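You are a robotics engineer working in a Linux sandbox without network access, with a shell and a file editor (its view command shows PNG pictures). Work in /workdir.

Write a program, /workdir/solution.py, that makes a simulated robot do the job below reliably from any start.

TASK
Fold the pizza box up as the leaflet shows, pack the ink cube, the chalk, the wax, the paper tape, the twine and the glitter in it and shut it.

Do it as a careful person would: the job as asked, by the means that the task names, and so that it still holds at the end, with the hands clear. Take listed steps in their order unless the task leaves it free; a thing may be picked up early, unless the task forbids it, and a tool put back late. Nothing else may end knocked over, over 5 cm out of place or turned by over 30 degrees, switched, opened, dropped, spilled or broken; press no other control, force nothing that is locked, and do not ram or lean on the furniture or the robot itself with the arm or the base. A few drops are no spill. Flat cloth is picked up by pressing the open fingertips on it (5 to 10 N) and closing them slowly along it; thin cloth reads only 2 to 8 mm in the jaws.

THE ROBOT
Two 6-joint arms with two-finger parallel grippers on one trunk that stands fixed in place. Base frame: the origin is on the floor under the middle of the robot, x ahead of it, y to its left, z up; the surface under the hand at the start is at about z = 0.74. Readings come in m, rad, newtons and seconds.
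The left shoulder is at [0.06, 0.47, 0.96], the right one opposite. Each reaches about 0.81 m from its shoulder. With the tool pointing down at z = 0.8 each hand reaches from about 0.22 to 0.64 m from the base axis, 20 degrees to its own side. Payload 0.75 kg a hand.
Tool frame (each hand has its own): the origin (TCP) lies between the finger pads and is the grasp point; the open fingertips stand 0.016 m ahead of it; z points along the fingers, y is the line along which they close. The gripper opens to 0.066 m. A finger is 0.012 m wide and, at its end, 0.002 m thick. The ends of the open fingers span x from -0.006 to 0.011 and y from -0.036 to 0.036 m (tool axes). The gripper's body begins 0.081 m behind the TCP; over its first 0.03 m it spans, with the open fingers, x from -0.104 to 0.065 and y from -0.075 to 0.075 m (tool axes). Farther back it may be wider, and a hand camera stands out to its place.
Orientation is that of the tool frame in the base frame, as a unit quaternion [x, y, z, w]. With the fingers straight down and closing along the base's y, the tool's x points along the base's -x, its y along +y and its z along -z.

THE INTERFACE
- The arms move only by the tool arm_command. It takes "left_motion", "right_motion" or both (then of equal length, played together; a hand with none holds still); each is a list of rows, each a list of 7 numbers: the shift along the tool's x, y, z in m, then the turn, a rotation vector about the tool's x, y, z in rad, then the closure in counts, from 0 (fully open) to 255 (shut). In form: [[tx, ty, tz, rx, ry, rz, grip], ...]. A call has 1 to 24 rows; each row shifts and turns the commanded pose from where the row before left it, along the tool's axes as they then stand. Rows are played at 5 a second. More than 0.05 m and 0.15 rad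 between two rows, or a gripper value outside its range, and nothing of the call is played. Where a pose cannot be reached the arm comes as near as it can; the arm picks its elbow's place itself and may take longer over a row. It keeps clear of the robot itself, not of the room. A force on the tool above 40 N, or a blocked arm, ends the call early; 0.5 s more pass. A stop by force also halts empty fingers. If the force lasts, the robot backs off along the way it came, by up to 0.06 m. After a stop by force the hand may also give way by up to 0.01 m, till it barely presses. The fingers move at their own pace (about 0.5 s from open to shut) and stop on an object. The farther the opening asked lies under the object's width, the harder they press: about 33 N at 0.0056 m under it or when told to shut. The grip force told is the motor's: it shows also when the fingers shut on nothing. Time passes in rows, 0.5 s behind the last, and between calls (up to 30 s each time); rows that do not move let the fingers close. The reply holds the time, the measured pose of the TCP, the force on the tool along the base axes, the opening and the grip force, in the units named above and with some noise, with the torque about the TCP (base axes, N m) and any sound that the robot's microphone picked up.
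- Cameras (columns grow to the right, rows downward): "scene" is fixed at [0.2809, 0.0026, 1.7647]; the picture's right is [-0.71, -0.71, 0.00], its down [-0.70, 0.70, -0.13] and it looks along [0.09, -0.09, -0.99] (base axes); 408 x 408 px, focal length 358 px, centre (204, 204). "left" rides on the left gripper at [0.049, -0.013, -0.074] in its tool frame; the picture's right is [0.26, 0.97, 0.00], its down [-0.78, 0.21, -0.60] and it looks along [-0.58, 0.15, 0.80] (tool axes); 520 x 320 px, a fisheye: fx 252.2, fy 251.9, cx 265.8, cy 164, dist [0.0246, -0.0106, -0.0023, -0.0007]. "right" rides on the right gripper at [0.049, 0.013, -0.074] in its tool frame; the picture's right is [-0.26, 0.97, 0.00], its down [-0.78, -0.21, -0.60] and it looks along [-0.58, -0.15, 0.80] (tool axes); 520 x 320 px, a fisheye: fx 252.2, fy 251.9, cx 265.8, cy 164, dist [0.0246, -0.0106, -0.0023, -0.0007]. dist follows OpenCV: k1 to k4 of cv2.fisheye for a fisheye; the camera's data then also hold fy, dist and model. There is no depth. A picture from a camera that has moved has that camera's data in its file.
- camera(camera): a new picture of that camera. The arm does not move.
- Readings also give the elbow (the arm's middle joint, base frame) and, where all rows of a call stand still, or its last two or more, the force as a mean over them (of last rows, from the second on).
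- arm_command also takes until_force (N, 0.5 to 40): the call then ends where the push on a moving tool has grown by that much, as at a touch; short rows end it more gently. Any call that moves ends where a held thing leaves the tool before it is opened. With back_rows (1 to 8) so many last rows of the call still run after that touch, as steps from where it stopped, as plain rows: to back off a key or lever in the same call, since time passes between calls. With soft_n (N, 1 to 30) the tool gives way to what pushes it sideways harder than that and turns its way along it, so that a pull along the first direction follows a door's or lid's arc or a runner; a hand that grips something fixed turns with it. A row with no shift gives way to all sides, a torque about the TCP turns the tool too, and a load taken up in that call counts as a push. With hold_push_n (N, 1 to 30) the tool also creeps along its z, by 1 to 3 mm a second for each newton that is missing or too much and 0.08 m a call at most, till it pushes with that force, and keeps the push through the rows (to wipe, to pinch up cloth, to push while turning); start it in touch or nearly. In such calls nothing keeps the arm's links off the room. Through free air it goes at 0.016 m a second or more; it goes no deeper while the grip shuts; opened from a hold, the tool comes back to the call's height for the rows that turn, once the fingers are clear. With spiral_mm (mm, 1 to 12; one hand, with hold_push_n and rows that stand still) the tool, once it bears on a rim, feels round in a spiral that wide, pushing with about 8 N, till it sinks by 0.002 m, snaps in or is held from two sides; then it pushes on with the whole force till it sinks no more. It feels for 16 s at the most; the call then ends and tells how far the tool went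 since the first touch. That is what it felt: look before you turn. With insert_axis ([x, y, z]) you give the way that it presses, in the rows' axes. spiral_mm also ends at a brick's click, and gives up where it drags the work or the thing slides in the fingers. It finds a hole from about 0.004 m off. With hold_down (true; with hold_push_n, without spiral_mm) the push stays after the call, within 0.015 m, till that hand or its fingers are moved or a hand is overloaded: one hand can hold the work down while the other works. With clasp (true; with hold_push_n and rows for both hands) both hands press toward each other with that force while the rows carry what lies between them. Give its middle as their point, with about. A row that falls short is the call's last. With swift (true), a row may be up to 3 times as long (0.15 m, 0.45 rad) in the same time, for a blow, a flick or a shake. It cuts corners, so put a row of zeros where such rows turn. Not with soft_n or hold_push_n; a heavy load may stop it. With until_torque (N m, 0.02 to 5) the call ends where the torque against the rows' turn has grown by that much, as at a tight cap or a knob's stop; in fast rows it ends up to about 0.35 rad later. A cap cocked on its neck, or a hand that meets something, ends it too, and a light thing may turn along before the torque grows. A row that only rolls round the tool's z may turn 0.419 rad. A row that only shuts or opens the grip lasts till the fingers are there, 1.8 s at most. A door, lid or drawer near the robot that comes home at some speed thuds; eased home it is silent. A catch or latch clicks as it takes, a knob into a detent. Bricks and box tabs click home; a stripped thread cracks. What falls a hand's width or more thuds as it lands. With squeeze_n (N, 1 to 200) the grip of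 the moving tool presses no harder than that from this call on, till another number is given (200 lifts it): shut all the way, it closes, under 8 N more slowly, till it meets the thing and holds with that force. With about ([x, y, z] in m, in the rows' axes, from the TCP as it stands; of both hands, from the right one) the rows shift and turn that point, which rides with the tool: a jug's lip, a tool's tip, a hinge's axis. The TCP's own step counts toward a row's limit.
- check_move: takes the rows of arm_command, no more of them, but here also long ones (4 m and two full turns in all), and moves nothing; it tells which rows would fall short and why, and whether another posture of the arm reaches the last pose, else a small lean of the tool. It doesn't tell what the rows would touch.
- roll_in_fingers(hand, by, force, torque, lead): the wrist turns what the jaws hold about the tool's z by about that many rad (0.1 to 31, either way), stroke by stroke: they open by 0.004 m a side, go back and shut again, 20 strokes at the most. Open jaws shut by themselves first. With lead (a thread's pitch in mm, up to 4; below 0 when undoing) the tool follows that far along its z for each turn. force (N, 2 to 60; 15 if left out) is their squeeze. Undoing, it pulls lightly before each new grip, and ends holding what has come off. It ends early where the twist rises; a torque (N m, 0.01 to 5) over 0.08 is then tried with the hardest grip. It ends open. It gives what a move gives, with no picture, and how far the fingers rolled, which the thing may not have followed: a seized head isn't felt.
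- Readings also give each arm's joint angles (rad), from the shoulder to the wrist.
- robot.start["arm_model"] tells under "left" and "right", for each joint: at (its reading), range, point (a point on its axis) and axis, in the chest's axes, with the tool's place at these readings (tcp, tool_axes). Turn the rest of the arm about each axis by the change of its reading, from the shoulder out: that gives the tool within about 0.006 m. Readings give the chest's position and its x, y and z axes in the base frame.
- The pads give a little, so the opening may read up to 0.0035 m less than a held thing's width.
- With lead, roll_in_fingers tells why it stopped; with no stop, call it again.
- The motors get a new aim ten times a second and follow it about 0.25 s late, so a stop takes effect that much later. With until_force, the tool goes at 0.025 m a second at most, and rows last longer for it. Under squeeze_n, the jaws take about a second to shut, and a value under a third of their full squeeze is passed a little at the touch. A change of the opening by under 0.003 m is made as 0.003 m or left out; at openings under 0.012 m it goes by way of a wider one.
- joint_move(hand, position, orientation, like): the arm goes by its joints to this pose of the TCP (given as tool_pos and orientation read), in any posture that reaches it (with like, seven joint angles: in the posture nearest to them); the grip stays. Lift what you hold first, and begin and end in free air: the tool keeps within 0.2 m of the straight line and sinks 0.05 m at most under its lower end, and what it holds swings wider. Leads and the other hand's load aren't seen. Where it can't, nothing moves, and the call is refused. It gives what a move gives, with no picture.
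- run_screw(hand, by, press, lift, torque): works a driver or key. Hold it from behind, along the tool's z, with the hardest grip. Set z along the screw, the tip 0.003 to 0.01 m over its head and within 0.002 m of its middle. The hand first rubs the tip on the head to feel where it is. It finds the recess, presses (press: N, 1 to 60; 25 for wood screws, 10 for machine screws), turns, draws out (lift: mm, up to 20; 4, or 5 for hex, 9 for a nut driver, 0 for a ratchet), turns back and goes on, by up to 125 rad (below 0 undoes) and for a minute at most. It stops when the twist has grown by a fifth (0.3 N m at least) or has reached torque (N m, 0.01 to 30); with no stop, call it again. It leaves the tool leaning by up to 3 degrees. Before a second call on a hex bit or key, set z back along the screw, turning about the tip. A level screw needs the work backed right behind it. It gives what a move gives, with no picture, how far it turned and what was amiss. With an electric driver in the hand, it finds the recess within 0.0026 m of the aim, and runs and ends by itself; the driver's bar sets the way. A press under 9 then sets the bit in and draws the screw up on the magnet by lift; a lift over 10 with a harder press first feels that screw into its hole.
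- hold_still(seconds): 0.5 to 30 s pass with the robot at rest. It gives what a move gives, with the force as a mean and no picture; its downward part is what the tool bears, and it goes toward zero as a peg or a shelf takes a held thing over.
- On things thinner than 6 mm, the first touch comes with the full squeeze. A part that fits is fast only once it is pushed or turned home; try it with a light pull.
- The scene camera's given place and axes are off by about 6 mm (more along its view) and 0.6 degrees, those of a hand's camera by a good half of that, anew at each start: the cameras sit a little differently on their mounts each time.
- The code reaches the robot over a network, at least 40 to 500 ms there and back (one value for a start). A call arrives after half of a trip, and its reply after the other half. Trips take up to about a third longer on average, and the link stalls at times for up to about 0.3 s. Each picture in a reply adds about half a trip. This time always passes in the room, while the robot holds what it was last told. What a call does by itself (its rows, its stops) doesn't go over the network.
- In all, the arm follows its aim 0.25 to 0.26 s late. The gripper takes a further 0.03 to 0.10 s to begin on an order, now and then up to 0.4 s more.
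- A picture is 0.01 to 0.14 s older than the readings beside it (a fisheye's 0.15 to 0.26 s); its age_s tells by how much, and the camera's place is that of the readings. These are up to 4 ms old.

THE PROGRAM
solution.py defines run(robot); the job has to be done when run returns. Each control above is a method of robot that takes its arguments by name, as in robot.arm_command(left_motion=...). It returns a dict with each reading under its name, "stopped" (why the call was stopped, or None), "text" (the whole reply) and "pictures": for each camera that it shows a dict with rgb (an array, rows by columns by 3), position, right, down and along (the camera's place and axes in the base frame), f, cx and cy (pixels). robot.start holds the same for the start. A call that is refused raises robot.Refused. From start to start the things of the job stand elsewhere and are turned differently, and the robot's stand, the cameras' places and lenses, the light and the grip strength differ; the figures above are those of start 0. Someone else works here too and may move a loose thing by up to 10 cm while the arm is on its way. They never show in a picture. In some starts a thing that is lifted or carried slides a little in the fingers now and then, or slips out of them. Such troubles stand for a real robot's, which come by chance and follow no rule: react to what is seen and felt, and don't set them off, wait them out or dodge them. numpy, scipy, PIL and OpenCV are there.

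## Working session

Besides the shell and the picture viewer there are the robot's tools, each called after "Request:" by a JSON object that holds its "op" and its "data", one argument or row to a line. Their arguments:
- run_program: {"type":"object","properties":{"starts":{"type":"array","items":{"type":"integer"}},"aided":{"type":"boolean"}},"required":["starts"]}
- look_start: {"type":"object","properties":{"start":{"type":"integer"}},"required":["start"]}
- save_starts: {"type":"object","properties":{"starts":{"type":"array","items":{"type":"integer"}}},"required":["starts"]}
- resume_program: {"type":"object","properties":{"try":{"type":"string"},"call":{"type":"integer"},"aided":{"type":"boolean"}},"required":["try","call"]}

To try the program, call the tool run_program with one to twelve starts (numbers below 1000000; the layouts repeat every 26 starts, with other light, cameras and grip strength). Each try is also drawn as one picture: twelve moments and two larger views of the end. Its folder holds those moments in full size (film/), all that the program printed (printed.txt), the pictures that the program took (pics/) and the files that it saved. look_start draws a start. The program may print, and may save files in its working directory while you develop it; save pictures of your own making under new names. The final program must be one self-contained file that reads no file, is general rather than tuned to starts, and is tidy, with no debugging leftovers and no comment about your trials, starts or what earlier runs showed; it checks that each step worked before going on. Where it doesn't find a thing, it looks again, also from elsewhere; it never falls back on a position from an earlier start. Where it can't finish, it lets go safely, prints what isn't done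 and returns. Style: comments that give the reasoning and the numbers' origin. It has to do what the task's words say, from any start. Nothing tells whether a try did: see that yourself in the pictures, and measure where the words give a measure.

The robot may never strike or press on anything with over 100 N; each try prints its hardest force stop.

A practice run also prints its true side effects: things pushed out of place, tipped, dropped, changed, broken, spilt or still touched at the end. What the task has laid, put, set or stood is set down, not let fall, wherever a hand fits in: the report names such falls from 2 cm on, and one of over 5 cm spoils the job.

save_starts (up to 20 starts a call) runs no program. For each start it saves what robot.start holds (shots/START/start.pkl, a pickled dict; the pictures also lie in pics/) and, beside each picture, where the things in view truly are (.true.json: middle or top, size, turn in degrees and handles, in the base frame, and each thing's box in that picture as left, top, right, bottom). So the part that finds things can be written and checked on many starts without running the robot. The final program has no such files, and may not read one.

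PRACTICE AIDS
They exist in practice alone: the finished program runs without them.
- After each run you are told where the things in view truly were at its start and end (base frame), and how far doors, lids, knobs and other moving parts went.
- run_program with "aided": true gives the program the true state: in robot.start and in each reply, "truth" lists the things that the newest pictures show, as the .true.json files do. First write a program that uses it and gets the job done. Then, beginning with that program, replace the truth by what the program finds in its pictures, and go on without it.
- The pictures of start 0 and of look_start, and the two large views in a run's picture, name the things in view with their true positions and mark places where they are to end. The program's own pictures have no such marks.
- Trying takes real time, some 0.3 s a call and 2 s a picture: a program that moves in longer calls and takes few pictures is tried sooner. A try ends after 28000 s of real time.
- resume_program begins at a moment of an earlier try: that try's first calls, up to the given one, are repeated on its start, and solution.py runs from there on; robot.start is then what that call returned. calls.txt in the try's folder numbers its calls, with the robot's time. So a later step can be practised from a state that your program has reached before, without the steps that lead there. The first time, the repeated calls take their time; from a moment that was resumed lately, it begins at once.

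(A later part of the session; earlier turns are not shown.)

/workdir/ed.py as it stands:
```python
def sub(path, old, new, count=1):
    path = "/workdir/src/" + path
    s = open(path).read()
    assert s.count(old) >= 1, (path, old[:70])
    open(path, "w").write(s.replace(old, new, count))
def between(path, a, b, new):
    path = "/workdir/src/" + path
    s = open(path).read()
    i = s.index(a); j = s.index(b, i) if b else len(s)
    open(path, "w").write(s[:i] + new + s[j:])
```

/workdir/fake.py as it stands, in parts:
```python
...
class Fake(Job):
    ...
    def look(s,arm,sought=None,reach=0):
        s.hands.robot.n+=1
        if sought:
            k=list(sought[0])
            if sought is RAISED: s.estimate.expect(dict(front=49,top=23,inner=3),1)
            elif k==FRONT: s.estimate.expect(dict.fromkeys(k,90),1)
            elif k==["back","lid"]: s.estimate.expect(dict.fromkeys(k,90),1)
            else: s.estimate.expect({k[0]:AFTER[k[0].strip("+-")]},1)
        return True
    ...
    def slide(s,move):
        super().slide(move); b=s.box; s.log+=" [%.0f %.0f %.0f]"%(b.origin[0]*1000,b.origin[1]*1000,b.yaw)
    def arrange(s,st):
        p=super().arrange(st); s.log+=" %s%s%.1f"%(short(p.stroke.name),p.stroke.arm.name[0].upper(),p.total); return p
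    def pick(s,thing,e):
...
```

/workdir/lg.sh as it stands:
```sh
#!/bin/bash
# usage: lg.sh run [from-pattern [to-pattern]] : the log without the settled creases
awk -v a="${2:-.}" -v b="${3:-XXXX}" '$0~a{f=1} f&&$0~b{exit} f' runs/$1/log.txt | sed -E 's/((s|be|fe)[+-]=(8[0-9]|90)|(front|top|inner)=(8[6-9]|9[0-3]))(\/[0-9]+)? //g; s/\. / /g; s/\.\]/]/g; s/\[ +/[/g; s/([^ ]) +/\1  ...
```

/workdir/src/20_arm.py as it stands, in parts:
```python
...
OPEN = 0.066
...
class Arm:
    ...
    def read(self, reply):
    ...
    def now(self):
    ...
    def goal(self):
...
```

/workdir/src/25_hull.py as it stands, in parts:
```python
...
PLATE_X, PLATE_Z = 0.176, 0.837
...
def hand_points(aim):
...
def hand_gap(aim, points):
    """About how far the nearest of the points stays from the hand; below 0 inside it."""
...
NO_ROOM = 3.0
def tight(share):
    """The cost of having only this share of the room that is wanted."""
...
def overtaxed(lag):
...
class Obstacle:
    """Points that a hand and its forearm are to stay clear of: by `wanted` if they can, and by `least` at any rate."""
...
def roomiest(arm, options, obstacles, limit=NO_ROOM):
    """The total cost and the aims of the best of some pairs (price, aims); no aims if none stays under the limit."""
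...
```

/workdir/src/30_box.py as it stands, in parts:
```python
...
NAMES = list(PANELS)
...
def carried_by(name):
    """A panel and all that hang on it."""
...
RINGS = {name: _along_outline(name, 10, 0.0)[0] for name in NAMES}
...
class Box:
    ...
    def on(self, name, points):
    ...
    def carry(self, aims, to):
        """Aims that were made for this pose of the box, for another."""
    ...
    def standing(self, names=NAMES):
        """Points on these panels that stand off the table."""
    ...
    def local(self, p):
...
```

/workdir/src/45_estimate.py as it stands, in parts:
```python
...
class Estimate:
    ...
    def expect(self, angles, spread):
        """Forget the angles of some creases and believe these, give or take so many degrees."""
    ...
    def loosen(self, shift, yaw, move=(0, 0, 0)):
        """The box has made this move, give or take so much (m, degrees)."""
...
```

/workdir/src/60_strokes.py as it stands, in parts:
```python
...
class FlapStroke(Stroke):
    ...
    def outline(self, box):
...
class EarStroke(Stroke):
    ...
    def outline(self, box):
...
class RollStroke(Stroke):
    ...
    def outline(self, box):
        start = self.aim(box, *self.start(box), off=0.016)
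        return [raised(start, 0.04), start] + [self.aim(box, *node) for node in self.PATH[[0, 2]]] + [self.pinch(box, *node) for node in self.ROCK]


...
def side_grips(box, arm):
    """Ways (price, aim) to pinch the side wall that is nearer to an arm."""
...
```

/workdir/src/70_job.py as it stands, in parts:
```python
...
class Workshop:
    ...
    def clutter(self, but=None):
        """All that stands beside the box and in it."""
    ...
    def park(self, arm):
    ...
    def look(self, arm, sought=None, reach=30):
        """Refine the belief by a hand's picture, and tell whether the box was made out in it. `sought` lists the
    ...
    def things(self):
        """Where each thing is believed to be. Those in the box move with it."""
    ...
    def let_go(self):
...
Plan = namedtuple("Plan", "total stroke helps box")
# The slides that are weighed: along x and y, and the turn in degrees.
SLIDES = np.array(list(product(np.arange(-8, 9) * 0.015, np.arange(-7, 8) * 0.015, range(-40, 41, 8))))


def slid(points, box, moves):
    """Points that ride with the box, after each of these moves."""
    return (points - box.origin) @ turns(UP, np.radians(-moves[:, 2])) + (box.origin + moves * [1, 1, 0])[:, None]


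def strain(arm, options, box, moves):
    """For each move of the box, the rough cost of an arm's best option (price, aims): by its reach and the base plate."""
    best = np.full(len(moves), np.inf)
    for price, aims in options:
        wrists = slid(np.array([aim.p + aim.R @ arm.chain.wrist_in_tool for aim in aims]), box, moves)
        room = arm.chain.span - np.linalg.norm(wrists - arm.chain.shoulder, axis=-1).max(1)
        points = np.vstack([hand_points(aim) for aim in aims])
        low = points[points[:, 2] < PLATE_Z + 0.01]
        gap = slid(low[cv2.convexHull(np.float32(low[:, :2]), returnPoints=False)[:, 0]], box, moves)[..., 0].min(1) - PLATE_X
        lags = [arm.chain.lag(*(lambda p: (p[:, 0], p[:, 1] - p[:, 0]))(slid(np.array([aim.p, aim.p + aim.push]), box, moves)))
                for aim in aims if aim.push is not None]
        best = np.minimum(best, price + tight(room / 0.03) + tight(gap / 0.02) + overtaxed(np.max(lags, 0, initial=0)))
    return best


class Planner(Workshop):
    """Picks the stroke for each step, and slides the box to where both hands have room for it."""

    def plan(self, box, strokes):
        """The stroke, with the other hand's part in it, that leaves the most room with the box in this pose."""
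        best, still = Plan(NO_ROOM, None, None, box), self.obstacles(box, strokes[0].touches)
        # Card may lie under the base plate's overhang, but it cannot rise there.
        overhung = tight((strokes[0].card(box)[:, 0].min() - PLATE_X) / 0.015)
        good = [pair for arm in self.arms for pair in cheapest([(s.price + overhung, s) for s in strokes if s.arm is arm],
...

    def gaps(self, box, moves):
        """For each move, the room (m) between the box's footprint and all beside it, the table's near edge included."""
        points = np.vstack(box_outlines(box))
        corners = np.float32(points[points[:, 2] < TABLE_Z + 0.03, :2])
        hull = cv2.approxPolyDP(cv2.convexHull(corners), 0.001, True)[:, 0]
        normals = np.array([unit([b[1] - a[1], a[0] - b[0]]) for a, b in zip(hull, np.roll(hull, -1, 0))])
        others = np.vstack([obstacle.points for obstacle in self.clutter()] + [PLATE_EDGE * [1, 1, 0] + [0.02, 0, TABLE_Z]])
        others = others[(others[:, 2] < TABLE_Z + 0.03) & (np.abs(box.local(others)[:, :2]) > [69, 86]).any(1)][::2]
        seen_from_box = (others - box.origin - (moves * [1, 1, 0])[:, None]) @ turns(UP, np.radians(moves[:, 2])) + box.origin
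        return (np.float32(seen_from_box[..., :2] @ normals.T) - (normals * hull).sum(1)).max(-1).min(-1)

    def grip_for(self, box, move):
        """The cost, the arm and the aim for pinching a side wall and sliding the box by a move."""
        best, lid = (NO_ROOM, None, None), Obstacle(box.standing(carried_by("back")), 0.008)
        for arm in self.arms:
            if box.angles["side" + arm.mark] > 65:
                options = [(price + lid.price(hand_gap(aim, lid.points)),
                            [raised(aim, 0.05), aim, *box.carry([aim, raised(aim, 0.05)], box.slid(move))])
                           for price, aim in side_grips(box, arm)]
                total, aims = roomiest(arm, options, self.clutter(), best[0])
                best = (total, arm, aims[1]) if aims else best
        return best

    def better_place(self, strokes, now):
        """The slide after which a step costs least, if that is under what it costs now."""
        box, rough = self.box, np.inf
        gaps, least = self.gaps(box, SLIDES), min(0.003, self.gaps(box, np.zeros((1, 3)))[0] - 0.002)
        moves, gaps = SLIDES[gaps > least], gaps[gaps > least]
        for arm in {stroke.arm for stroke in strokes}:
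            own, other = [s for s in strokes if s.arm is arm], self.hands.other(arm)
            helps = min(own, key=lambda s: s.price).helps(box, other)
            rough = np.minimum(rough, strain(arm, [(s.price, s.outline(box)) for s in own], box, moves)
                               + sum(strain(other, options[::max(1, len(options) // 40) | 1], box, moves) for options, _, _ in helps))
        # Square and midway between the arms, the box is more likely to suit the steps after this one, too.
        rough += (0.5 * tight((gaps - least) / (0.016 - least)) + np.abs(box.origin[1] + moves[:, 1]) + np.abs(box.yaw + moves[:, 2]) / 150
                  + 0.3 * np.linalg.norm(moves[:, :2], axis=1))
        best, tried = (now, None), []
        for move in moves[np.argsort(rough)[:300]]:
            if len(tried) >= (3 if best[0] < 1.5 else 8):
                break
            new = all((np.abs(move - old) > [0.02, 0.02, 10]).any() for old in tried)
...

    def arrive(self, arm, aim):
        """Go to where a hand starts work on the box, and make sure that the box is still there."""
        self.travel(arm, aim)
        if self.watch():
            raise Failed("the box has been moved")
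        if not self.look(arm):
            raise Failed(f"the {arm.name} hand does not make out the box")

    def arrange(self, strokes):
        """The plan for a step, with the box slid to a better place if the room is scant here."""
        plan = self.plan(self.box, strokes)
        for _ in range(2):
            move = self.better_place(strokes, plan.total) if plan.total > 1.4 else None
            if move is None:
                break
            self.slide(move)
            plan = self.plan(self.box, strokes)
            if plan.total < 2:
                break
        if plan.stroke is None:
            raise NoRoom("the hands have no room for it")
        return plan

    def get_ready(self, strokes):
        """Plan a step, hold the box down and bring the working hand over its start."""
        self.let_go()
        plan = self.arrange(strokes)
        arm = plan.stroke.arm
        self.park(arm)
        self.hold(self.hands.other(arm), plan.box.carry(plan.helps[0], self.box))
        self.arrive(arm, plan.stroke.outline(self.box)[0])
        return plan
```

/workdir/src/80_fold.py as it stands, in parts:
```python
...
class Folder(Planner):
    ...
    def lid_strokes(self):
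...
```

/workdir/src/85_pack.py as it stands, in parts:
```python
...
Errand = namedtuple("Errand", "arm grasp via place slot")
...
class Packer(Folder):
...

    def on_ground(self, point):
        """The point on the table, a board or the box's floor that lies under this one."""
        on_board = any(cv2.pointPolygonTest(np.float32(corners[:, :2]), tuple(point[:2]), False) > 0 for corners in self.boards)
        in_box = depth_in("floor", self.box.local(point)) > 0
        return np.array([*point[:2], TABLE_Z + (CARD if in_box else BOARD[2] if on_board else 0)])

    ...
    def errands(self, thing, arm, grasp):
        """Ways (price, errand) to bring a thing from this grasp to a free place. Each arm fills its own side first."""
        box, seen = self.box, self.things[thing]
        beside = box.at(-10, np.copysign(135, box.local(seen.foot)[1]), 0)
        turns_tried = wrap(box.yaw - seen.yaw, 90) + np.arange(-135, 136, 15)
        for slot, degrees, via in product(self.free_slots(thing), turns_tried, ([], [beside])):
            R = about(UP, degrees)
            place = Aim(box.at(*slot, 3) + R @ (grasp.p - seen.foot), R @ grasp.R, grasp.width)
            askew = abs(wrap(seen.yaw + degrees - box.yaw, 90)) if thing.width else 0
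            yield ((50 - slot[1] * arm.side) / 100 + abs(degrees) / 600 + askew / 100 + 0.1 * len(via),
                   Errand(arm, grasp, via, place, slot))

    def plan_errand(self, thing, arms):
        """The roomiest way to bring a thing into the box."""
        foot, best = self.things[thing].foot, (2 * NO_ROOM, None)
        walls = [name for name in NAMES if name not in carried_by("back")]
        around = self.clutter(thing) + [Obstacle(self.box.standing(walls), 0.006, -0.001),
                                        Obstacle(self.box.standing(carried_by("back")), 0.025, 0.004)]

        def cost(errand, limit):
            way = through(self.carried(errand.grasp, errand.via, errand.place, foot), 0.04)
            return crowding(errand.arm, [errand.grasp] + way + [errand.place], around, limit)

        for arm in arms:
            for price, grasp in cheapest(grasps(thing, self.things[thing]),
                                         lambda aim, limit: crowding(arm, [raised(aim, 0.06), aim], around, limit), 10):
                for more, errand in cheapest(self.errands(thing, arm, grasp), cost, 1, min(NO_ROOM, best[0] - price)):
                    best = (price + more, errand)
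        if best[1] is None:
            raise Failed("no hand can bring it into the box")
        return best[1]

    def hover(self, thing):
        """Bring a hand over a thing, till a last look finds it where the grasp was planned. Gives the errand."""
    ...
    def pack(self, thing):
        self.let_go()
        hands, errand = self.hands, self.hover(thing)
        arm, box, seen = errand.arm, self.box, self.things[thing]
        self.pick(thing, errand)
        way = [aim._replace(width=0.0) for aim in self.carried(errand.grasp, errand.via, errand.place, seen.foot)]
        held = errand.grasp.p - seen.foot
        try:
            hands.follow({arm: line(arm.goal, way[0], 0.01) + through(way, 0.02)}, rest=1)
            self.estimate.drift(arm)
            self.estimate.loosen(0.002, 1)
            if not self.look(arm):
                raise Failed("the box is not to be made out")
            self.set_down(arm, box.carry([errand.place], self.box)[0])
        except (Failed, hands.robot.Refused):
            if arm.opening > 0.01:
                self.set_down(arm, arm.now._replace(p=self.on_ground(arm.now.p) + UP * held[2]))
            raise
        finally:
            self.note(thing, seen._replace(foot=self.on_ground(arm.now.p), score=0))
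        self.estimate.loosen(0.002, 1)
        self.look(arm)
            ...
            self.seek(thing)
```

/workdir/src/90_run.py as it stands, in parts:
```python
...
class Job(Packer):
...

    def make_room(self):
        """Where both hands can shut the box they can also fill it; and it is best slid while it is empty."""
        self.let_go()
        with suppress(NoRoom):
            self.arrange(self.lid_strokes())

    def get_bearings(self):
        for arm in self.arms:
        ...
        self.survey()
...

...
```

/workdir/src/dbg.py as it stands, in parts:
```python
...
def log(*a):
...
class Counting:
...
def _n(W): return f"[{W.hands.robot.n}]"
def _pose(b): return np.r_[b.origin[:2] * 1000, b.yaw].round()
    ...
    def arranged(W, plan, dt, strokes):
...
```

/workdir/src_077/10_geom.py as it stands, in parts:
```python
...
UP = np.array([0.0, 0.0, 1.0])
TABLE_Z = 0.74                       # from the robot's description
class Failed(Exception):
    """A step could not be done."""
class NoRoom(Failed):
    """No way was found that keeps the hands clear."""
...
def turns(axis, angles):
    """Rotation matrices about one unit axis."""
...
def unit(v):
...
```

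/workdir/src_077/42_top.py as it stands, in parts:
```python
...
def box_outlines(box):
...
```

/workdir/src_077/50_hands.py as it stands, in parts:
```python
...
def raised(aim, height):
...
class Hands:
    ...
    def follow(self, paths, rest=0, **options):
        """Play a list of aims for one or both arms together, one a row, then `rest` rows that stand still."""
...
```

```bash
cd /workdir && cp -r src src_085 && cat > e1.py <<'EOF'
from ed import *
between("70_job.py", "# The slides that are weighed", "def slid(", '''# The slides that are weighed: along x and y, and the turn in degrees.
SLIDES = np.array(list(product(np.arange(-8, 9) * 0.015, np.arange(-7, 8) * 0.015, range(-56, 57, 8))))
Slide = namedtuple("Slide", "move bow")


def slide_way(slide, count):
    """So many moves along a slide. Turning, the blank needs more depth than at either end, so the way may bow
    toward the robot."""
    shares = np.linspace(0, 1, count)
    return np.outer(shares, slide.move) - np.outer(np.sin(np.pi * shares), [slide.bow, 0, 0])


def off_centre(y):
    """What it costs the packing when the box is not midway between the arms."""
    return 60 * np.maximum(0, np.abs(y) - 0.01)


''')
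between("70_job.py", "def strain(", "class Planner", '''def corners_of(points):
    """The points that span the others as seen from above."""
    return points[cv2.convexHull(np.float32(points[:, :2]), returnPoints=False)[:, 0]]


def strain(arm, options, box, moves):
    """For each move of the box, the rough cost of an arm's best option (price, aims): by its reach and the base plate."""
    best = np.full(len(moves), np.inf)
    for price, aims in options:
        wrists = slid(np.array([aim.p + aim.R @ arm.chain.wrist_in_tool for aim in aims]), box, moves)
        room = arm.chain.span - np.linalg.norm(wrists - arm.chain.shoulder, axis=-1).max(1)
        points = np.vstack([hand_points(aim) for aim in aims])
        gap = slid(corners_of(points[points[:, 2] < PLATE_Z + 0.01]), box, moves)[..., 0].min(1) - PLATE_X
        pushes = [slid(np.array([aim.p, aim.p + aim.push]), box, moves) for aim in aims if aim.push is not None]
        lag = np.max([arm.chain.lag(ends[:, 0], ends[:, 1] - ends[:, 0]) for ends in pushes], 0, initial=0)
        best = np.minimum(best, price + tight(room / 0.03) + tight(gap / 0.02) + overtaxed(lag))
    return best


''')
between("70_job.py", "    def gaps(self", "    def arrive(self", '''    def gaps(self, box, moves):
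        """For each move, the room (m) between the box and all beside it. Flat card can pass 4 cm under the base plate."""
        others = np.vstack([obstacle.points for obstacle in self.clutter()])
        others = others[(others[:, 2] < TABLE_Z + 0.03) & (np.abs(box.local(others)[:, :2]) > [69, 86]).any(1)][::2]
        seen_from_box = np.float32((others - box.origin - moves[:, None] * [1, 1, 0]) @ turns(UP, np.radians(moves[:, 2])) + box.origin)
        gaps = [slid(corners_of(points), box, moves)[..., 0].min(1) - PLATE_X + under
                for points, under in ((np.vstack(box_outlines(box)), 0.04), (box.standing(), -0.01)) if len(points)]
        for names in (carried_by("lid"), set(NAMES) - set(carried_by("lid"))):
            points = np.vstack([box.on(name, RINGS[name]) for name in names])
            points = np.float32(points[points[:, 2] < TABLE_Z + 0.04, :2])
            if len(points) > 20:
                hull = cv2.approxPolyDP(cv2.convexHull(points), 0.001, True)[:, 0]
                normals = np.float32([unit([b[1] - a[1], a[0] - b[0]]) for a, b in zip(hull, np.roll(hull, -1, 0))])
                gaps.append((seen_from_box[..., :2] @ normals.T - (normals * hull).sum(1)).max(-1).min(-1))
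        return np.min(gaps, 0)

    def grip_for(self, box, slide):
        """The cost, the arm and the aim for pinching a side wall and sliding the box by it."""
        best, lid = (NO_ROOM, None, None), Obstacle(box.standing(carried_by("back")), 0.008)
        for arm in self.arms:
            if box.angles["side" + arm.mark] > 65:
                options = []
                for price, aim in side_grips(box, arm):
                    way = [box.carry([aim], box.slid(move))[0] for move in slide_way(slide, 4)]
                    options.append((price + lid.price(hand_gap(aim, lid.points)), [raised(aim, 0.05), *way, raised(way[-1], 0.05)]))
                total, aims = roomiest(arm, options, self.clutter(), best[0])
                best = (total, arm, aims[1]) if aims else best
        return best

    def better_place(self, strokes, now, centred):
        """The slide after which a step costs least, if that is under what it costs now."""
        box, rough = self.box, np.inf
        gaps, least = self.gaps(box, SLIDES), min(0.003, self.gaps(box, np.zeros((1, 3)))[0] - 0.002)
        moves, gaps = SLIDES[gaps > least], gaps[gaps > least]
        for arm in {stroke.arm for stroke in strokes}:
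            own, other = [s for s in strokes if s.arm is arm], self.hands.other(arm)
            helps = min(own, key=lambda s: s.price).helps(box, other)
            rough = np.minimum(rough, strain(arm, [(s.price, s.outline(box)) for s in own], box, moves)
                               + sum(strain(other, options[::max(1, len(options) // 40) | 1], box, moves) for options, _, _ in helps))
        # Square and midway between the arms, the box is more likely to suit the steps after this one, too.
        y = box.origin[1] + moves[:, 1]
        rough += (0.5 * tight((gaps - least) / (0.016 - least)) + np.abs(y) + centred * off_centre(y)
                  + np.abs(box.yaw + moves[:, 2]) / 150 + 0.3 * np.linalg.norm(moves[:, :2], axis=1))
        best, tried = (now, None), []
        for move in moves[np.argsort(rough)[:300]]:
            if len(tried) >= (3 if best[0] < 1.5 else 10):
                break
            if any((np.abs(move - old) < [0.02, 0.02, 10]).all() for old in tried):
                continue
            slides = (Slide(move, bow) for bow in (0, 0.015, 0.03, 0.045))
            slide = next((slide for slide in slides if self.gaps(box, slide_way(slide, 12)).min() > least), None)
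            if slide:
                tried.append(move)
                effort = 0.3 + 0.3 * self.grip_for(box, slide)[0]
                if effort < 1.2:
                    total = self.plan(box.slid(move), strokes).total + effort + centred * off_centre(box.origin[1] + move[1])
                    best = (total, slide) if total < best[0] else best
        return best[1]

    def slide(self, slide):
        """Take the box by a side wall and slide it over the table."""
        hands, planned = self.hands, self.box
        _, arm, grip = self.grip_for(planned, slide)
        self.park(hands.other(arm))
        self.arrive(arm, raised(grip._replace(width=OPEN), 0.05))
        box, end = self.box, planned.slid(slide.move)
        grip, = planned.carry([grip], box)
        move = np.array([*(end.origin - box.origin)[:2], end.yaw - box.yaw])
        hands.move(arm, grip, step=0.015)
        hands.follow({arm: [grip._replace(width=0.0)]}, rest=4, squeeze_n=15)
        if arm.opening < 0.0005:
            raise Failed("the fingers missed the side wall")
        way = slide_way(slide._replace(move=move), 6 + int(max((np.linalg.norm(move[:2]) + slide.bow) / 0.01, abs(move[2]) / 3)))
        hands.follow({arm: [box.carry([grip._replace(width=0.0)], box.slid(step))[0] for step in way]})
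        self.estimate.loosen(0.005, 3, move)
        hands.follow({arm: [arm.goal._replace(width=0.03)]}, rest=2, squeeze_n=200)
        hands.move(arm, raised(arm.goal._replace(width=OPEN), 0.05), rest=1)
        self.look(arm)

''')
between("70_job.py", "    def arrange(self", "    def get_ready(self", '''    def arrange(self, strokes, centred=False):
        """The plan for a step, with the box slid to a better place if the room is scant here."""
        plan = self.plan(self.box, strokes)
        for enough in (1.4, 2.0):
            cost = plan.total + centred * off_centre(self.box.origin[1])
            slide = self.better_place(strokes, cost, centred) if cost > enough else None
            if slide is None:
                break
            self.slide(slide)
            plan = self.plan(self.box, strokes)
        if plan.stroke is None:
            raise NoRoom("the hands have no room for it")
        return plan

''')
sub("60_strokes.py", "for node in self.PATH[[0, 2]]]", "for node in self.PATH[:3]]")
between("90_run.py", "    def make_room(self", "    def get_bearings", "")
sub("85_pack.py", "    def on_ground(self, point):", '''    def make_room(self):
        """Midway between the arms, where they can shut the box, they can also fill it. It is best slid while empty."""
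        self.let_go()
        with suppress(NoRoom):
            self.arrange(self.lid_strokes(), centred=True)

    def on_ground(self, point):''')
sub("85_pack.py", '''Each arm fills its own side first."""''', '''Each arm fills its own side first,
        and the one that is nearer to the box leaves the near places to the other."""''')
sub("85_pack.py", '''            yield ((50 - slot[1] * arm.side) / 100 + abs(degrees) / 600 + askew / 100 + 0.1 * len(via),
                   Errand(arm, grasp, via, place, slot))''', '''            selfish = (slot[0] < 0) * np.clip(10 * arm.side * box.origin[1], 0, 0.3)
            yield ((50 - slot[1] * arm.side) / 100 + selfish + abs(degrees) / 600 + askew / 100 + 0.1 * len(via),
                   Errand(arm, grasp, via, place, slot))''')
sub("85_pack.py", 'raise Failed("no hand can bring it into the box")', 'raise NoRoom("no hand can bring it into the box")')
sub("85_pack.py", '''        hands, errand = self.hands, self.hover(thing)
        arm, box, seen = errand.arm, self.box, self.things[thing]
''', '''        try:
            errand = self.hover(thing)
        except NoRoom:
            self.make_room()
            errand = self.hover(thing)
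        hands, arm, box, seen = self.hands, errand.arm, self.box, self.things[thing]
''')
s=open('/workdir/fake.py').read()
s=s.replace('elif k==["back","lid"]: s.estimate.expect(dict.fromkeys(k,90),1)','elif k[:2]==["back","lid"]: s.estimate.expect(dict.fromkeys(k,90),1)')
s=s.replace('def arrange(s,st):\n        p=super().arrange(st)','def arrange(s,st,**k):\n        p=super().arrange(st,**k)')
s=s.replace('s.log+=" [%.0f %.0f %.0f]"%(b.origin[0]*1000,b.origin[1]*1000,b.yaw)','s.log+=" [%.0f %.0f %.0f%s]"%(b.origin[0]*1000,b.origin[1]*1000,b.yaw," b%d"%(move.bow*1000) if move.bow else "")')
open('/workdir/fake.py','w').write(s)
EOF
python3 e1.py; grep -n "slide\|arrange\|better" src/dbg.py; export OMP_NUM_THREADS=1 OPENBLAS_NUM_THREADS=1; (python3 fake.py 2 12 22 > f_a.txt 2>&1 &) ; python3 fake.py 15 18 6 > f_b.txt 2>&1; sleep 20; cat f_a.txt f_b.txt
```

```text
139:    _wrap(Planner, "slide", None, lambda W, move: log(_n(W), "slide", _pose(W.box), "by", move * [1000, 1000, 1]))
140:    def arranged(W, plan, dt, strokes):
144:    _wrap(Planner, "arrange", arranged)
 2 [355 36 -7] s-R0.7 [340 66 1 b15] s+L1.5 fe-R0.8 [310 6 -7] be-R0.8 fe+L0.9 [340 6 1] be+L1.0 [370 51 -39] frontL1.1 [400 21 -47] frontL0.7 [280 -9 1] w-R0.5 w+L1.5 [295 21 17] flapL0.6 [325 21 1] backR1.2 [295 6 -15] backR0.8 inL2/0 chL5/15 waL1/0 paR0/15 twR3/15 glR4/0 backR0.8 | left 0 calls 549 rows 3847 55s
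12 [360 59 -7] s-R0.7 [330 -1 9] s+L1.4 fe-R0.8 be-R0.9 [330 29 1] fe+L0.8 be+L1.0 [375 -31 41] frontR1.0 [390 14 41] frontR0.7 [270 14 1] w-R0.6 w+L1.4 flapL1.1 [345 29 1] backL1.3 [330 -1 9] backL0.8 inL2/0 chL5/15 waL1/0 paR0/15 twR3/0 glR4/0 backL0.8 | left 0 calls 528 rows 3675 63s
22 [342 54 -14] s-R0.8 [327 39 2] s+L1.5 fe-R0.8 be-R1.1 fe+L0.8 be+L1.1 [372 24 -38] frontL1.0 [387 9 -38] frontL0.7 [282 -6 2] w-R0.5 w+L1.5 [282 -21 -6] flapR0.8 [342 -6 -6] backL1.1 backR0.8 inL2/0 chL5/15 waL1/0 paR0/0 twR3/0 glR4/0 backR0.8 | left 0 calls 510 rows 3565 50s
15 [378 -116 -19] s+L0.7 s-R2.1 [348 -71 -3] fe+L0.8 [303 -86 5] be+L1.4 [363 -86 5] fe-R0.8 be-R1.0 [378 -101 -35 b15] frontL0.9 [378 -71 -27] frontL1.1 [288 -71 -3] w+L0.9 w-R1.6 flapR1.0 [348 -101 -3] backR1.2 [318 -26 -3] backR1.0 inL2/0 chL5/15 waL1/30 paR3/0 twR0/0 glR4/0 backR1.0 | left 0 calls 550 rows 4115 64s
18 [369 -66 -16] s-R0.8 [339 -126 0] s+L0.9 fe-R1.3 be-R1.0 [339 -51 0] fe+L0.8 be+L1.4 [354 -66 -48] frontL0.7 [384 -51 -32] frontL0.9 [279 -51 0] w-R0.6 w+L0.9 flapR1.1 [339 -36 0] backR1.1 [324 -6 -16] backR0.8 inL5/30 chL2/0 waL1/0 paR0/0 twR3/0 glR4/0 backR0.8 | left 0 calls 531 rows 3652 54s
 6 [305 -106 22] s-R1.0 [350 -61 -2] s+L1.4 fe-R0.8 be-R1.0 fe+L0.8 [350 -1 -2] be+L1.0 [380 -46 38] frontR1.1 [380 -31 -18 b15] frontL1.0 [290 -31 -2] w-R0.5 w+L0.9 flapR1.3 [350 14 6] backR1.0 backL0.8 inL2/0 chL5/15 waL4/0 paR0/0 twR3/0 glR1/0 backL0.8 | left 0 calls 509 rows 3572 64s
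```

```bash
cd /workdir && python3 - <<'EOF'
from ed import *
sub("dbg.py", 'lambda W, move: log(_n(W), "slide", _pose(W.box), "by", move * [1000, 1000, 1])', 'lambda W, s: log(_n(W), "slide", _pose(W.box), "by", s.move * [1000, 1000, 1], "bow", s.bow)')
sub("dbg.py", "def arranged(W, plan, dt, strokes):", "def arranged(W, plan, dt, strokes, **k):")
EOF
cat vt.py; cat t13.py; sed -n 60,206p src/dbg.py; ls runs/085_start6 | head -40; ./lg.sh 085_start6 | grep -v "^ " | tail -30
```

```text
from lay import *
def load(run,n):
    cam,pic,known,truth,mean,cov=pickle.load(open(f'runs/{run}/cam{n:04d}.pkl','rb'))
    k=int(run.split('start')[1])
    at=sorted(glob.glob(f'runs/{run}/at*.pkl'))[0]
    register(); job=pickle.load(open(at,'rb'))[1]
    E=job.estimate; E.believe(mean.copy(),cov.copy())
    return E,cam,pic,known,truth
def with_truth(E,known,spread=1):
    E.expect({k:v for k,v in known.items() if k in CREASES},spread)
if __name__=="__main__":
    ims=[]
    for a in sys.argv[2:]:
        run,n=a.split(':'); E,cam,pic,known,truth=load(run,int(n))
        with_truth(E,known); C=Colours(pic)
        mean,cov,view,share=E.fit(cam,pic,C,30)
        e=expected_edges(view,E.box(mean),C); sh,f=card_edges(C,e,3)
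        im=cv2.resize(pic["rgb"][...,::-1],None,fx=1.5,fy=1.5,interpolation=cv2.INTER_CUBIC)
        for u,ok in zip(e.uv,f): cv2.circle(im,tuple(np.round((u+.5)*1.5-.5).astype(int)),1,(0,200,0) if ok else (255,0,0),-1)
        im=im[::-1,::-1].copy(); cv2.putText(im,a+" %.2f"%share,(3,14),0,0.5,(0,0,255),1); ims.append(im)
        print(a,share,{short(k):(round(known.get(k,0)),round(v)) for k,v in E.box(mean).angles.items() if abs(v)>2 or abs(known.get(k,0))>2})
    while len(ims)%2: ims.append(ims[0]*0)
    cv2.imwrite(sys.argv[1],np.vstack([np.hstack(ims[i:i+2]) for i in range(0,len(ims),2)]))
from vt import *
for run,n in [("084_start6",523),("084_start6",563),("084_start6",529),("083_start6",537)]:
    E,cam,pic,known,truth=load(run,n); C=Colours(pic)
    loose=carried_by("back")
    mean,cov,view,share=E.fit(cam,pic,C,30,[n for n in NAMES if n not in loose]); box=E.box(mean)
    sc=[(edge_score(view,box.bent(s),C,NAMES),lid_misfits(view,box.bent(s),C),s) for s in SHUT+UNSHUT]
    print(n,{k:round(known[k]) for k in ("back","lid","flap")},share,[(round(a),b,list(s.values())) for a,b,s in sorted(sc,key=lambda t:-t[0]+3*t[1])[:3]], max((round(a-3*b),b) for a,b,s in sc[:len(SHUT)]))
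                pickle.dump((kw["camera"], r["pictures"][kw["camera"]], dict(self.known), dict(self.truth), E.mean.copy(), E.cov.astype("f8")), open(f"cam{self.n:04d}.pkl", "wb"))
            if r.get("stopped"):
                log("   !! call", self.n, name, "stopped:", r["stopped"][:150])
            if r.get("heard"):
                log("   !! call", self.n, "heard", r["heard"])
            if "out of reach" in r["text"]:
                log("   !! call", self.n, [l for l in r["text"].split("\n") if "out of reach" in l][0][:250])
            if VERBOSE and name == "arm_command" and self.job is not None:
                PENDING.append(self.n)
            return r
        return call


VERBOSE, PENDING = True, []


def register():
    m = types.ModuleType("devsol")
    for k, v in list(globals().items()):
        if isinstance(v, type) and v.__module__ in ("<run_path>", "__main__", "solution", "devsol", "lay", "builtins", __name__):
            v.__module__ = "devsol"
            setattr(m, k, v)
    sys.modules["devsol"] = m


def save_state(name, job):
    register()
    keep, job.hands.robot = job.hands.robot, None
    pickle.dump((keep.n, job), open(name + ".pkl", "wb"))
    job.hands.robot = keep


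def load_state(path, robot):
    register()
    robot.n, job = pickle.load(open(path, "rb"))
    job.hands.robot, robot.job = robot, job
    job.__dict__.setdefault("pressure", HOLD)
    if "things" in job.__dict__:
        old, job.loose, job.stowed = job.__dict__.pop("things"), {}, {}
        for k, v in old.items(): job.note(k, v)
    return job


def tstr(W, both=False):
    t = W.hands.robot.truth
    f = (lambda k: f"{short(k)}={round(t[k])}/{round(W.box.angles[k])}") if both else (lambda k: f"{short(k)}={round(t[k])}")
    return " ".join(f(k) for k in CREASES if k in t and (abs(t[k]) > 1.5 or both and abs(W.box.angles[k]) > 2))


def err(W):
    t = W.hands.robot.truth.get("box")
    return np.r_[(W.box.origin - t[:3])[:2] * 1000, W.box.yaw - t[3]] if t else "?"


def _wrap(cls, name, after=None, before=None):
    old = getattr(cls, name)
    def new(self, *a, **k):
        if before: before(self, *a, **k)
        t0 = time.process_time()
        out = old(self, *a, **k)
        if after: after(self, out, time.process_time() - t0, *a, **k)
        return out
    setattr(cls, name, new)


def _n(W): return f"[{W.hands.robot.n}]"
def _pose(b): return np.r_[b.origin[:2] * 1000, b.yaw].round()


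def instrument():
    def fit(E, out, dt, camera, *a, **k): E.last = f"{out[3]:.2f}"
    _wrap(Estimate, "fit", fit)
    _wrap(Workshop, "look", lambda W, out, dt, arm, sought=None, **k: log(_n(W), "look", arm.name[0], list(sought[0]) if sought else "", out, W.estimate.last, "err", err(W), tstr(W, True), f"{dt:.1f}s"))
    _wrap(Workshop, "watch", lambda W, out, dt, *a: out and log(_n(W), "watch: MOVED", _pose(W.box), err(W)))
    def survey(W, out, dt, *a):
        t = W.hands.robot.truth
        log(_n(W), "survey", _pose(W.box), W.estimate.last, err(W), "boards", len(W.boards), "leaflet", W.leaflet and np.round(np.array(W.leaflet)[:, :2] * 1000).tolist(),
            " ".join(f"{k.name[:5]}:{s.score:.2f}" + (f"/{np.linalg.norm(s.foot[:2] - t[k.name][:2]) * 1000:.0f}" if k.name in t else "") for k, s in W.things.items()), f"{dt:.1f}s")
    _wrap(Workshop, "survey", survey)
    _wrap(Planner, "slide", None, lambda W, s: log(_n(W), "slide", _pose(W.box), "by", s.move * [1000, 1000, 1], "bow", s.bow))
    def arranged(W, plan, dt, strokes, **k):
        s = plan.stroke
        log(_n(W), f"plan {s.name} {s.arm.name} {plan.total:.2f} st={s.station} sw={s.sideways} flip={s.flip} up={getattr(s, 'upright', '')} end={s.end:.0f}", _pose(plan.box),
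            [plan.box.local(h[-1].p).round() for h in plan.helps], f"{dt:.1f}s")
    _wrap(Planner, "arrange", arranged)
    _wrap(Folder, "lift_edge", lambda W, out, dt, s: log(_n(W), "lifted", round(out), tstr(W)))
    def sight(W, out, dt, view, colours, thing, near, radius):
        t, s = W.hands.robot.truth.get(thing.name), W.things[thing]
        log(_n(W), "sight", thing.name, out, f"{s.score:.2f}", (s.foot * 1000).round(), round(s.yaw), "local", W.box.local(s.foot).round(), "err", t and ((s.foot[:2] - t[:2]) * 1000).round(), t and round(t[3]), t and t[4])
    _wrap(Packer, "sight", sight)
    _wrap(Packer, "plan_errand", lambda W, e, dt, thing, arms: log(_n(W), "errand", e.arm.name, e.slot, "via", len(e.via), "lean", round(np.degrees(np.arccos(-e.grasp.R[2, 2]))), "jaws", round(bearing(e.grasp.R[:, 1])), "->", round(bearing(e.place.R[:, 1]) - W.box.yaw), f"{dt:.1f}s"))

    def followed(H, out, dt, paths, *a, **k):
        W = H.robot.job
        if W is None or min(arm.goal.p[2] for arm in paths) > TABLE_Z + 0.11 and not sys._getframe(2).f_code.co_name.endswith("lid"): return
        f = sys._getframe(2)
        while f.f_code.co_name in ("move", "push", "rub", "new", "press"): f = f.f_back
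        log("     ", _n(W), f.f_code.co_name, *[f"{arm.name[0]} {W.box.local(arm.now.p).round()} lag {((arm.now.p - arm.goal.p) @ W.box.axes * 1000).round()} F {arm.force.round()} o {arm.opening * 1000:.0f}" for arm in paths], "|", tstr(W), err(W))
    _wrap(Hands, "follow", followed)
    def begin(W, step):
        log(f"== {_n(W)} t={W.hands.robot.t:.0f} cpu={time.process_time():.0f} {step.what}")
        save_state(f"at{W.hands.robot.n:04d}", W)
    _wrap(Job, "carry_out", None, begin)
    _wrap(Workshop, "withdraw", None, lambda W: log(_n(W), "WITHDRAW", "".join(traceback.format_exception(sys.last_exc)[-3:]) if getattr(sys, "last_exc", None) else ""))
    global print
    import builtins
    def print(*a, **k):
        if "file" not in k: log("PRINT", *a)
        builtins.print(*a, **k)


def start_job(robot):
    instrument()
    robot = Counting(robot)
    job = robot.job = Job(robot)
    return job


def resume_job(robot, path):
    instrument()
    return load_state(path, Counting(robot))


def go_on(job, first, last=None):
    """Carry out the steps from the one whose words hold `first`, up to and with the one that holds `last`."""
    steps = job.steps(job.arms)
    names = [s.what for s in steps]
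    i = [k for k, n in enumerate(names) if first in n][0]
    j = [k for k, n in enumerate(names) if last in n][-1] if last else len(names)
    for s in steps[i:j + 1]:
        if not job.carry_out(s):
            print("gave up:", s.what); return False
    return True


_run = run


def run(robot):
    instrument()
    robot = Counting(robot)
    init = Job.__init__
    def new(self, r):
        init(self, r); robot.job = self
    Job.__init__ = new
    _run(robot)
    log("END", robot.n, robot.t, time.process_time())
at0488.pkl
calls.txt
cam0491.pkl
cam0496.pkl
cam0497.pkl
cam0503.pkl
cam0524.pkl
cam0528.pkl
cam0529.pkl
cam0536.pkl
film
film.png
log.txt
pics
printed.txt
solution.py
== [488] t=0 cpu=0 shut the lid
[488] plan back left 0.89 st=0 sw=-30 flip=-1 up= end=90 [337 5 4] [array([-30., -66., 40]), array([88., 0., 26])] 0.3s
[491] look r True 0.80 err [5.3 -1.1 -0.8] top=82/89 inner=97/89 back=37/38 w-=91/93 0.2s
[497] look l True 0.95 err [5.7 -2.3 -0.8] top=82/90 inner=97/89 lid=5/3 flap=67/68 s-=92/89 0.2s
[503] look l True 0.97 err [5.5 -2.1 -0.6] top=82/90 inner=97/89 lid=66/67 flap=67/68 s-=92/89 w-=91/93 0.2s
[524] look l ['back', 'lid', 'flap'] True 0.66 err [5.4 -0.6 -1 ] top=82/90 inner=97/89 lid=96/89 flap=83/88 w+=93/95 0.8s
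[529] look r True 0.82 err [5.5 -2.4 -0.9] top=82/90 inner=97/89 back=87/87 lid=96/92 flap=83/88 s-=92/89 w-=91/93 0.1s
[536] look r ['back', 'lid', 'flap'] True 0.78 err [5.8 -3.1 -0.8] top=82/90 inner=97/89 back=87/88 lid=96/90 flap=83/88 s-=92/89 w-=91/93 0.9s
```

```bash
cd /workdir && export OMP_NUM_THREADS=1 OPENBLAS_NUM_THREADS=1; (python3 fake.py 0 1 3 4 5 7 8 9 10 11 13 14 16 17 19 20 21 23 24 25 > f_a.txt 2>&1 &); python3 vt.py v/a.png 085_start6:524 085_start6:529 085_start6:536 084_start6:563
```

```text
085_start6:524 0.9708029197080292 {'front': (89, 89), 'top': (82, 82), 'inner': (97, 97), 'back': (87, 87), 'lid': (96, 96), 'flap': (83, 83), 's+': (90, 91), 'fe+': (90, 90), 'be+': (89, 89), 'w+': (93, 93), 's-': (92, 93), 'fe-': (90, 90), 'be-': (89, 89), 'w-': (91, 91)}
085_start6:529 0.9425287356321839 {'front': (89, 89), 'top': (82, 82), 'inner': (97, 97), 'back': (87, 86), 'lid': (96, 96), 'flap': (83, 83), 's+': (90, 91), 'fe+': (90, 90), 'be+': (89, 89), 'w+': (93, 93), 's-': (92, 92), 'fe-': (90, 90), 'be-': (89, 89), 'w-': (91, 91)}
085_start6:536 0.9090909090909091 {'front': (89, 89), 'top': (82, 82), 'inner': (97, 97), 'back': (87, 87), 'lid': (96, 96), 'flap': (83, 83), 's+': (90, 90), 'fe+': (90, 90), 'be+': (89, 89), 'w+': (93, 93), 's-': (92, 92), 'fe-': (90, 90), 'be-': (89, 89), 'w-': (91, 91)}
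084_start6:563 0.9858156028368794 {'front': (89, 89), 'top': (82, 82), 'inner': (97, 97), 'back': (86, 86), 'lid': (86, 86), 'flap': (90, 90), 's+': (89, 89), 'fe+': (90, 90), 'be+': (86, 86), 'w+': (91, 91), 's-': (92, 92), 'fe-': (90, 90), 'be-': (89, 89), 'w-': (91, 91)}
```

View /workdir/v/a.png

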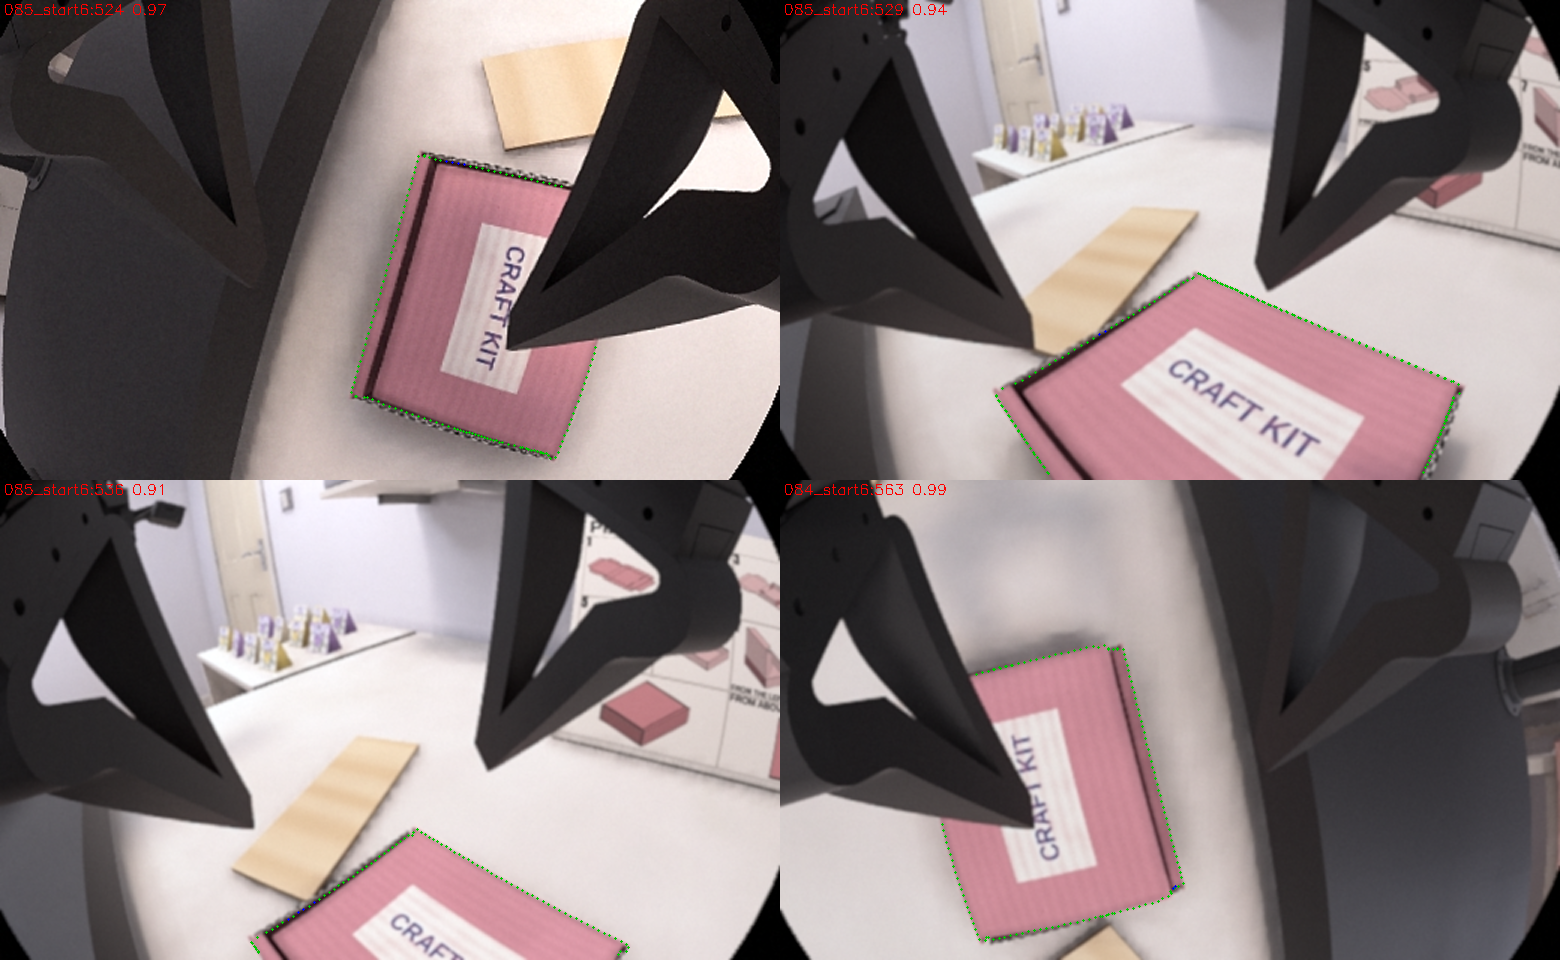

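```bash
cd /workdir && ./lg.sh 085_start6 | cut -c1-210 | sed -n 12,48p
```

```text
 [502] lower_lid l [-57 -5 99] lag [-2 0 -0] F [3 -2 5] o 66 | top=82 inner=97 lid=66 flap=67 s-=92 w-=91 [6.7 -3.3 -0.8]
[503] look l True 0.97 err [5.5 -2.1 -0.6] top=82/90 inner=97/89 lid=66/67 flap=67/68 s-=92/89 w-=91/93 0.2s
 [504] tuck_lid l [-52 -5 91] lag [-2 -1 2] F [7 -10 -4] o 66 | top=82 inner=97 lid=64 flap=67 w+=94 s-=92 w-=91 [4.5 -2.1 -0.6]
 [506] travel r [104 -0 63] lag [3 -0 -3] F [0 1 3] o 0 | top=82 inner=97 back=90 lid=63 flap=67 [5.5 -2.1 -0.6]
 [507] tuck_lid r [92 -0 24] lag [4 -0 -2] F [12 11 -8] o 0 | top=82 inner=97 back=90 lid=63 flap=67 [5.5 -2.1 -0.6]
 [508] tuck_lid l [-35 -4 85] lag [3 1 2] F [-4 6 3] o 56 r [90 1 23] lag [2 1 -3] F [5 4 -7] o 0 | top=82 inner=97 back=91 lid=64 flap=68 [6.5 -2.1 -0.6]
 [509] tuck_lid l [-32 -6 80] lag [-3 -1 1] F [-9 9 4] o 56 r [90 1 24] lag [2 1 -2] F [11 6 -6] o 0 | top=82 inner=97 back=90 lid=67 flap=77 [6.5 -2.1 -0.6]
 [510] tuck_lid l [-24 -5 77] lag [-1 -1 0] F [-13 7 5] o 57 r [89 1 26] lag [1 1 -0] F [5 1 -4] o 0 | top=82 inner=97 back=89 lid=68 flap=104 [5.5 -3.1 0.4]
 [511] tuck_lid l [-21 -3 74] lag [4 2 1] F [-5 -6 2] o 58 r [89 1 27] lag [1 1 1] F [10 0 -3] o 0 | top=82 inner=97 back=88 lid=70 flap=108 [3.5 -4.1 2.4]
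 [512] tuck_lid l [-24 -2 62] lag [4 3 -1] F [-4 -8 -1] o 58 r [89 1 27] lag [1 1 1] F [12 1 -4] o 0 | top=82 inner=97 back=88 lid=78 flap=108 [3.5 -4.1 2.4]
 [513] tuck_lid l [-25 -1 51] lag [4 3 -2] F [-9 -0 7] o 58 r [89 1 27] lag [1 1 1] F [16 4 -2] o 0 | top=82 inner=97 back=87 lid=85 flap=108 [3.5 -4.1 2.4]
 [514] tuck_lid l [-25 -1 50] lag [5 4 -2] F [0 -1 5] o 58 r [89 3 29] lag [0 3 3] F [4 2 -2] o 0 | top=82 inner=97 back=87 lid=85 flap=105 [3.5 -4.1 2.4]
 [515] tuck_lid l [-34 -2 50] lag [-1 2 -2] F [7 -9 -5] o 66 | top=82 inner=97 back=87 lid=86 flap=90 [9.5 -2.1 2.4]
 [516] tuck_lid l [-34 -4 51] lag [-2 1 -3] F [-5 8 5] o 66 | top=82 inner=97 back=86 lid=89 flap=89 [10.5 -1.1 2.4]
 [517] tuck_lid l [-34 -4 50] lag [-2 0 -3] F [-7 8 6] o 66 | top=82 inner=97 back=87 lid=93 flap=86 [10.5 -1.1 2.4]
 [518] tuck_lid l [-34 -4 48] lag [-2 0 -2] F [-7 7 7] o 65 | top=82 inner=97 back=87 lid=96 flap=84 [10.5 -1.1 2.4]
 [519] tuck_lid l [-32 -5 47] lag [0 -1 1] F [-4 7 17] o 64 | top=82 inner=97 back=87 lid=96 flap=83 [9.5 -0.1 2.4]
 [521] tuck_lid r [103 0 105] lag [3 0 -1] F [-0 1 -6] o 0 | top=82 inner=97 lid=96 flap=83 w+=93 [8.5 0.9 2.4]
 [523] leave_lid l [-29 -4 189] lag [3 1 3] F [1 -3 -6] o 66 | top=82 inner=97 lid=96 flap=83 w+=93 [7.5 0.9 2.4]
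[524] look l ['back', 'lid', 'flap'] True 0.66 err [5.4 -0.6 -1 ] top=82/90 inner=97/89 lid=96/89 flap=83/88 w+=93/95 0.8s
[529] look r True 0.82 err [5.5 -2.4 -0.9] top=82/90 inner=97/89 back=87/87 lid=96/92 flap=83/88 s-=92/89 w-=91/93 0.1s
 [530] press_lid r [-25 2 70] lag [3 2 -3] F [1 3 4] o 0 | top=82 inner=97 back=87 lid=96 flap=83 s-=92 w-=91 [5.5 -2.4 -0.9]
 [531] press_lid r [-24 2 49] lag [3 2 -1] F [1 3 5] o 0 | top=82 inner=97 back=87 lid=96 flap=83 s-=92 w-=91 [5.5 -2.4 -0.9]
 [532] press_lid r [-25 1 40] lag [3 1 -3] F [1 2 10] o 0 | top=82 inner=97 back=87 lid=96 flap=83 s-=92 w-=91 [5.5 -2.4 -0.9]
 [533] press_lid r [-24 1 40] lag [0 0 -0] F [-4 -8 13] o 0 | top=82 inner=97 back=87 lid=96 flap=83 s-=92 w-=91 [5.5 -2.4 -0.9]
 [535] leave_lid r [-23 1 179] lag [1 -0 -1] F [0 0 -6] o 66 | top=82 inner=97 back=87 lid=96 flap=83 s-=92 w-=91 [5.5 -2.4 -0.9]
[536] look r ['back', 'lid', 'flap'] True 0.78 err [5.8 -3.1 -0.8] top=82/90 inner=97/89 back=87/88 lid=96/90 flap=83/88 s-=92/89 w-=91/93 0.9s
```

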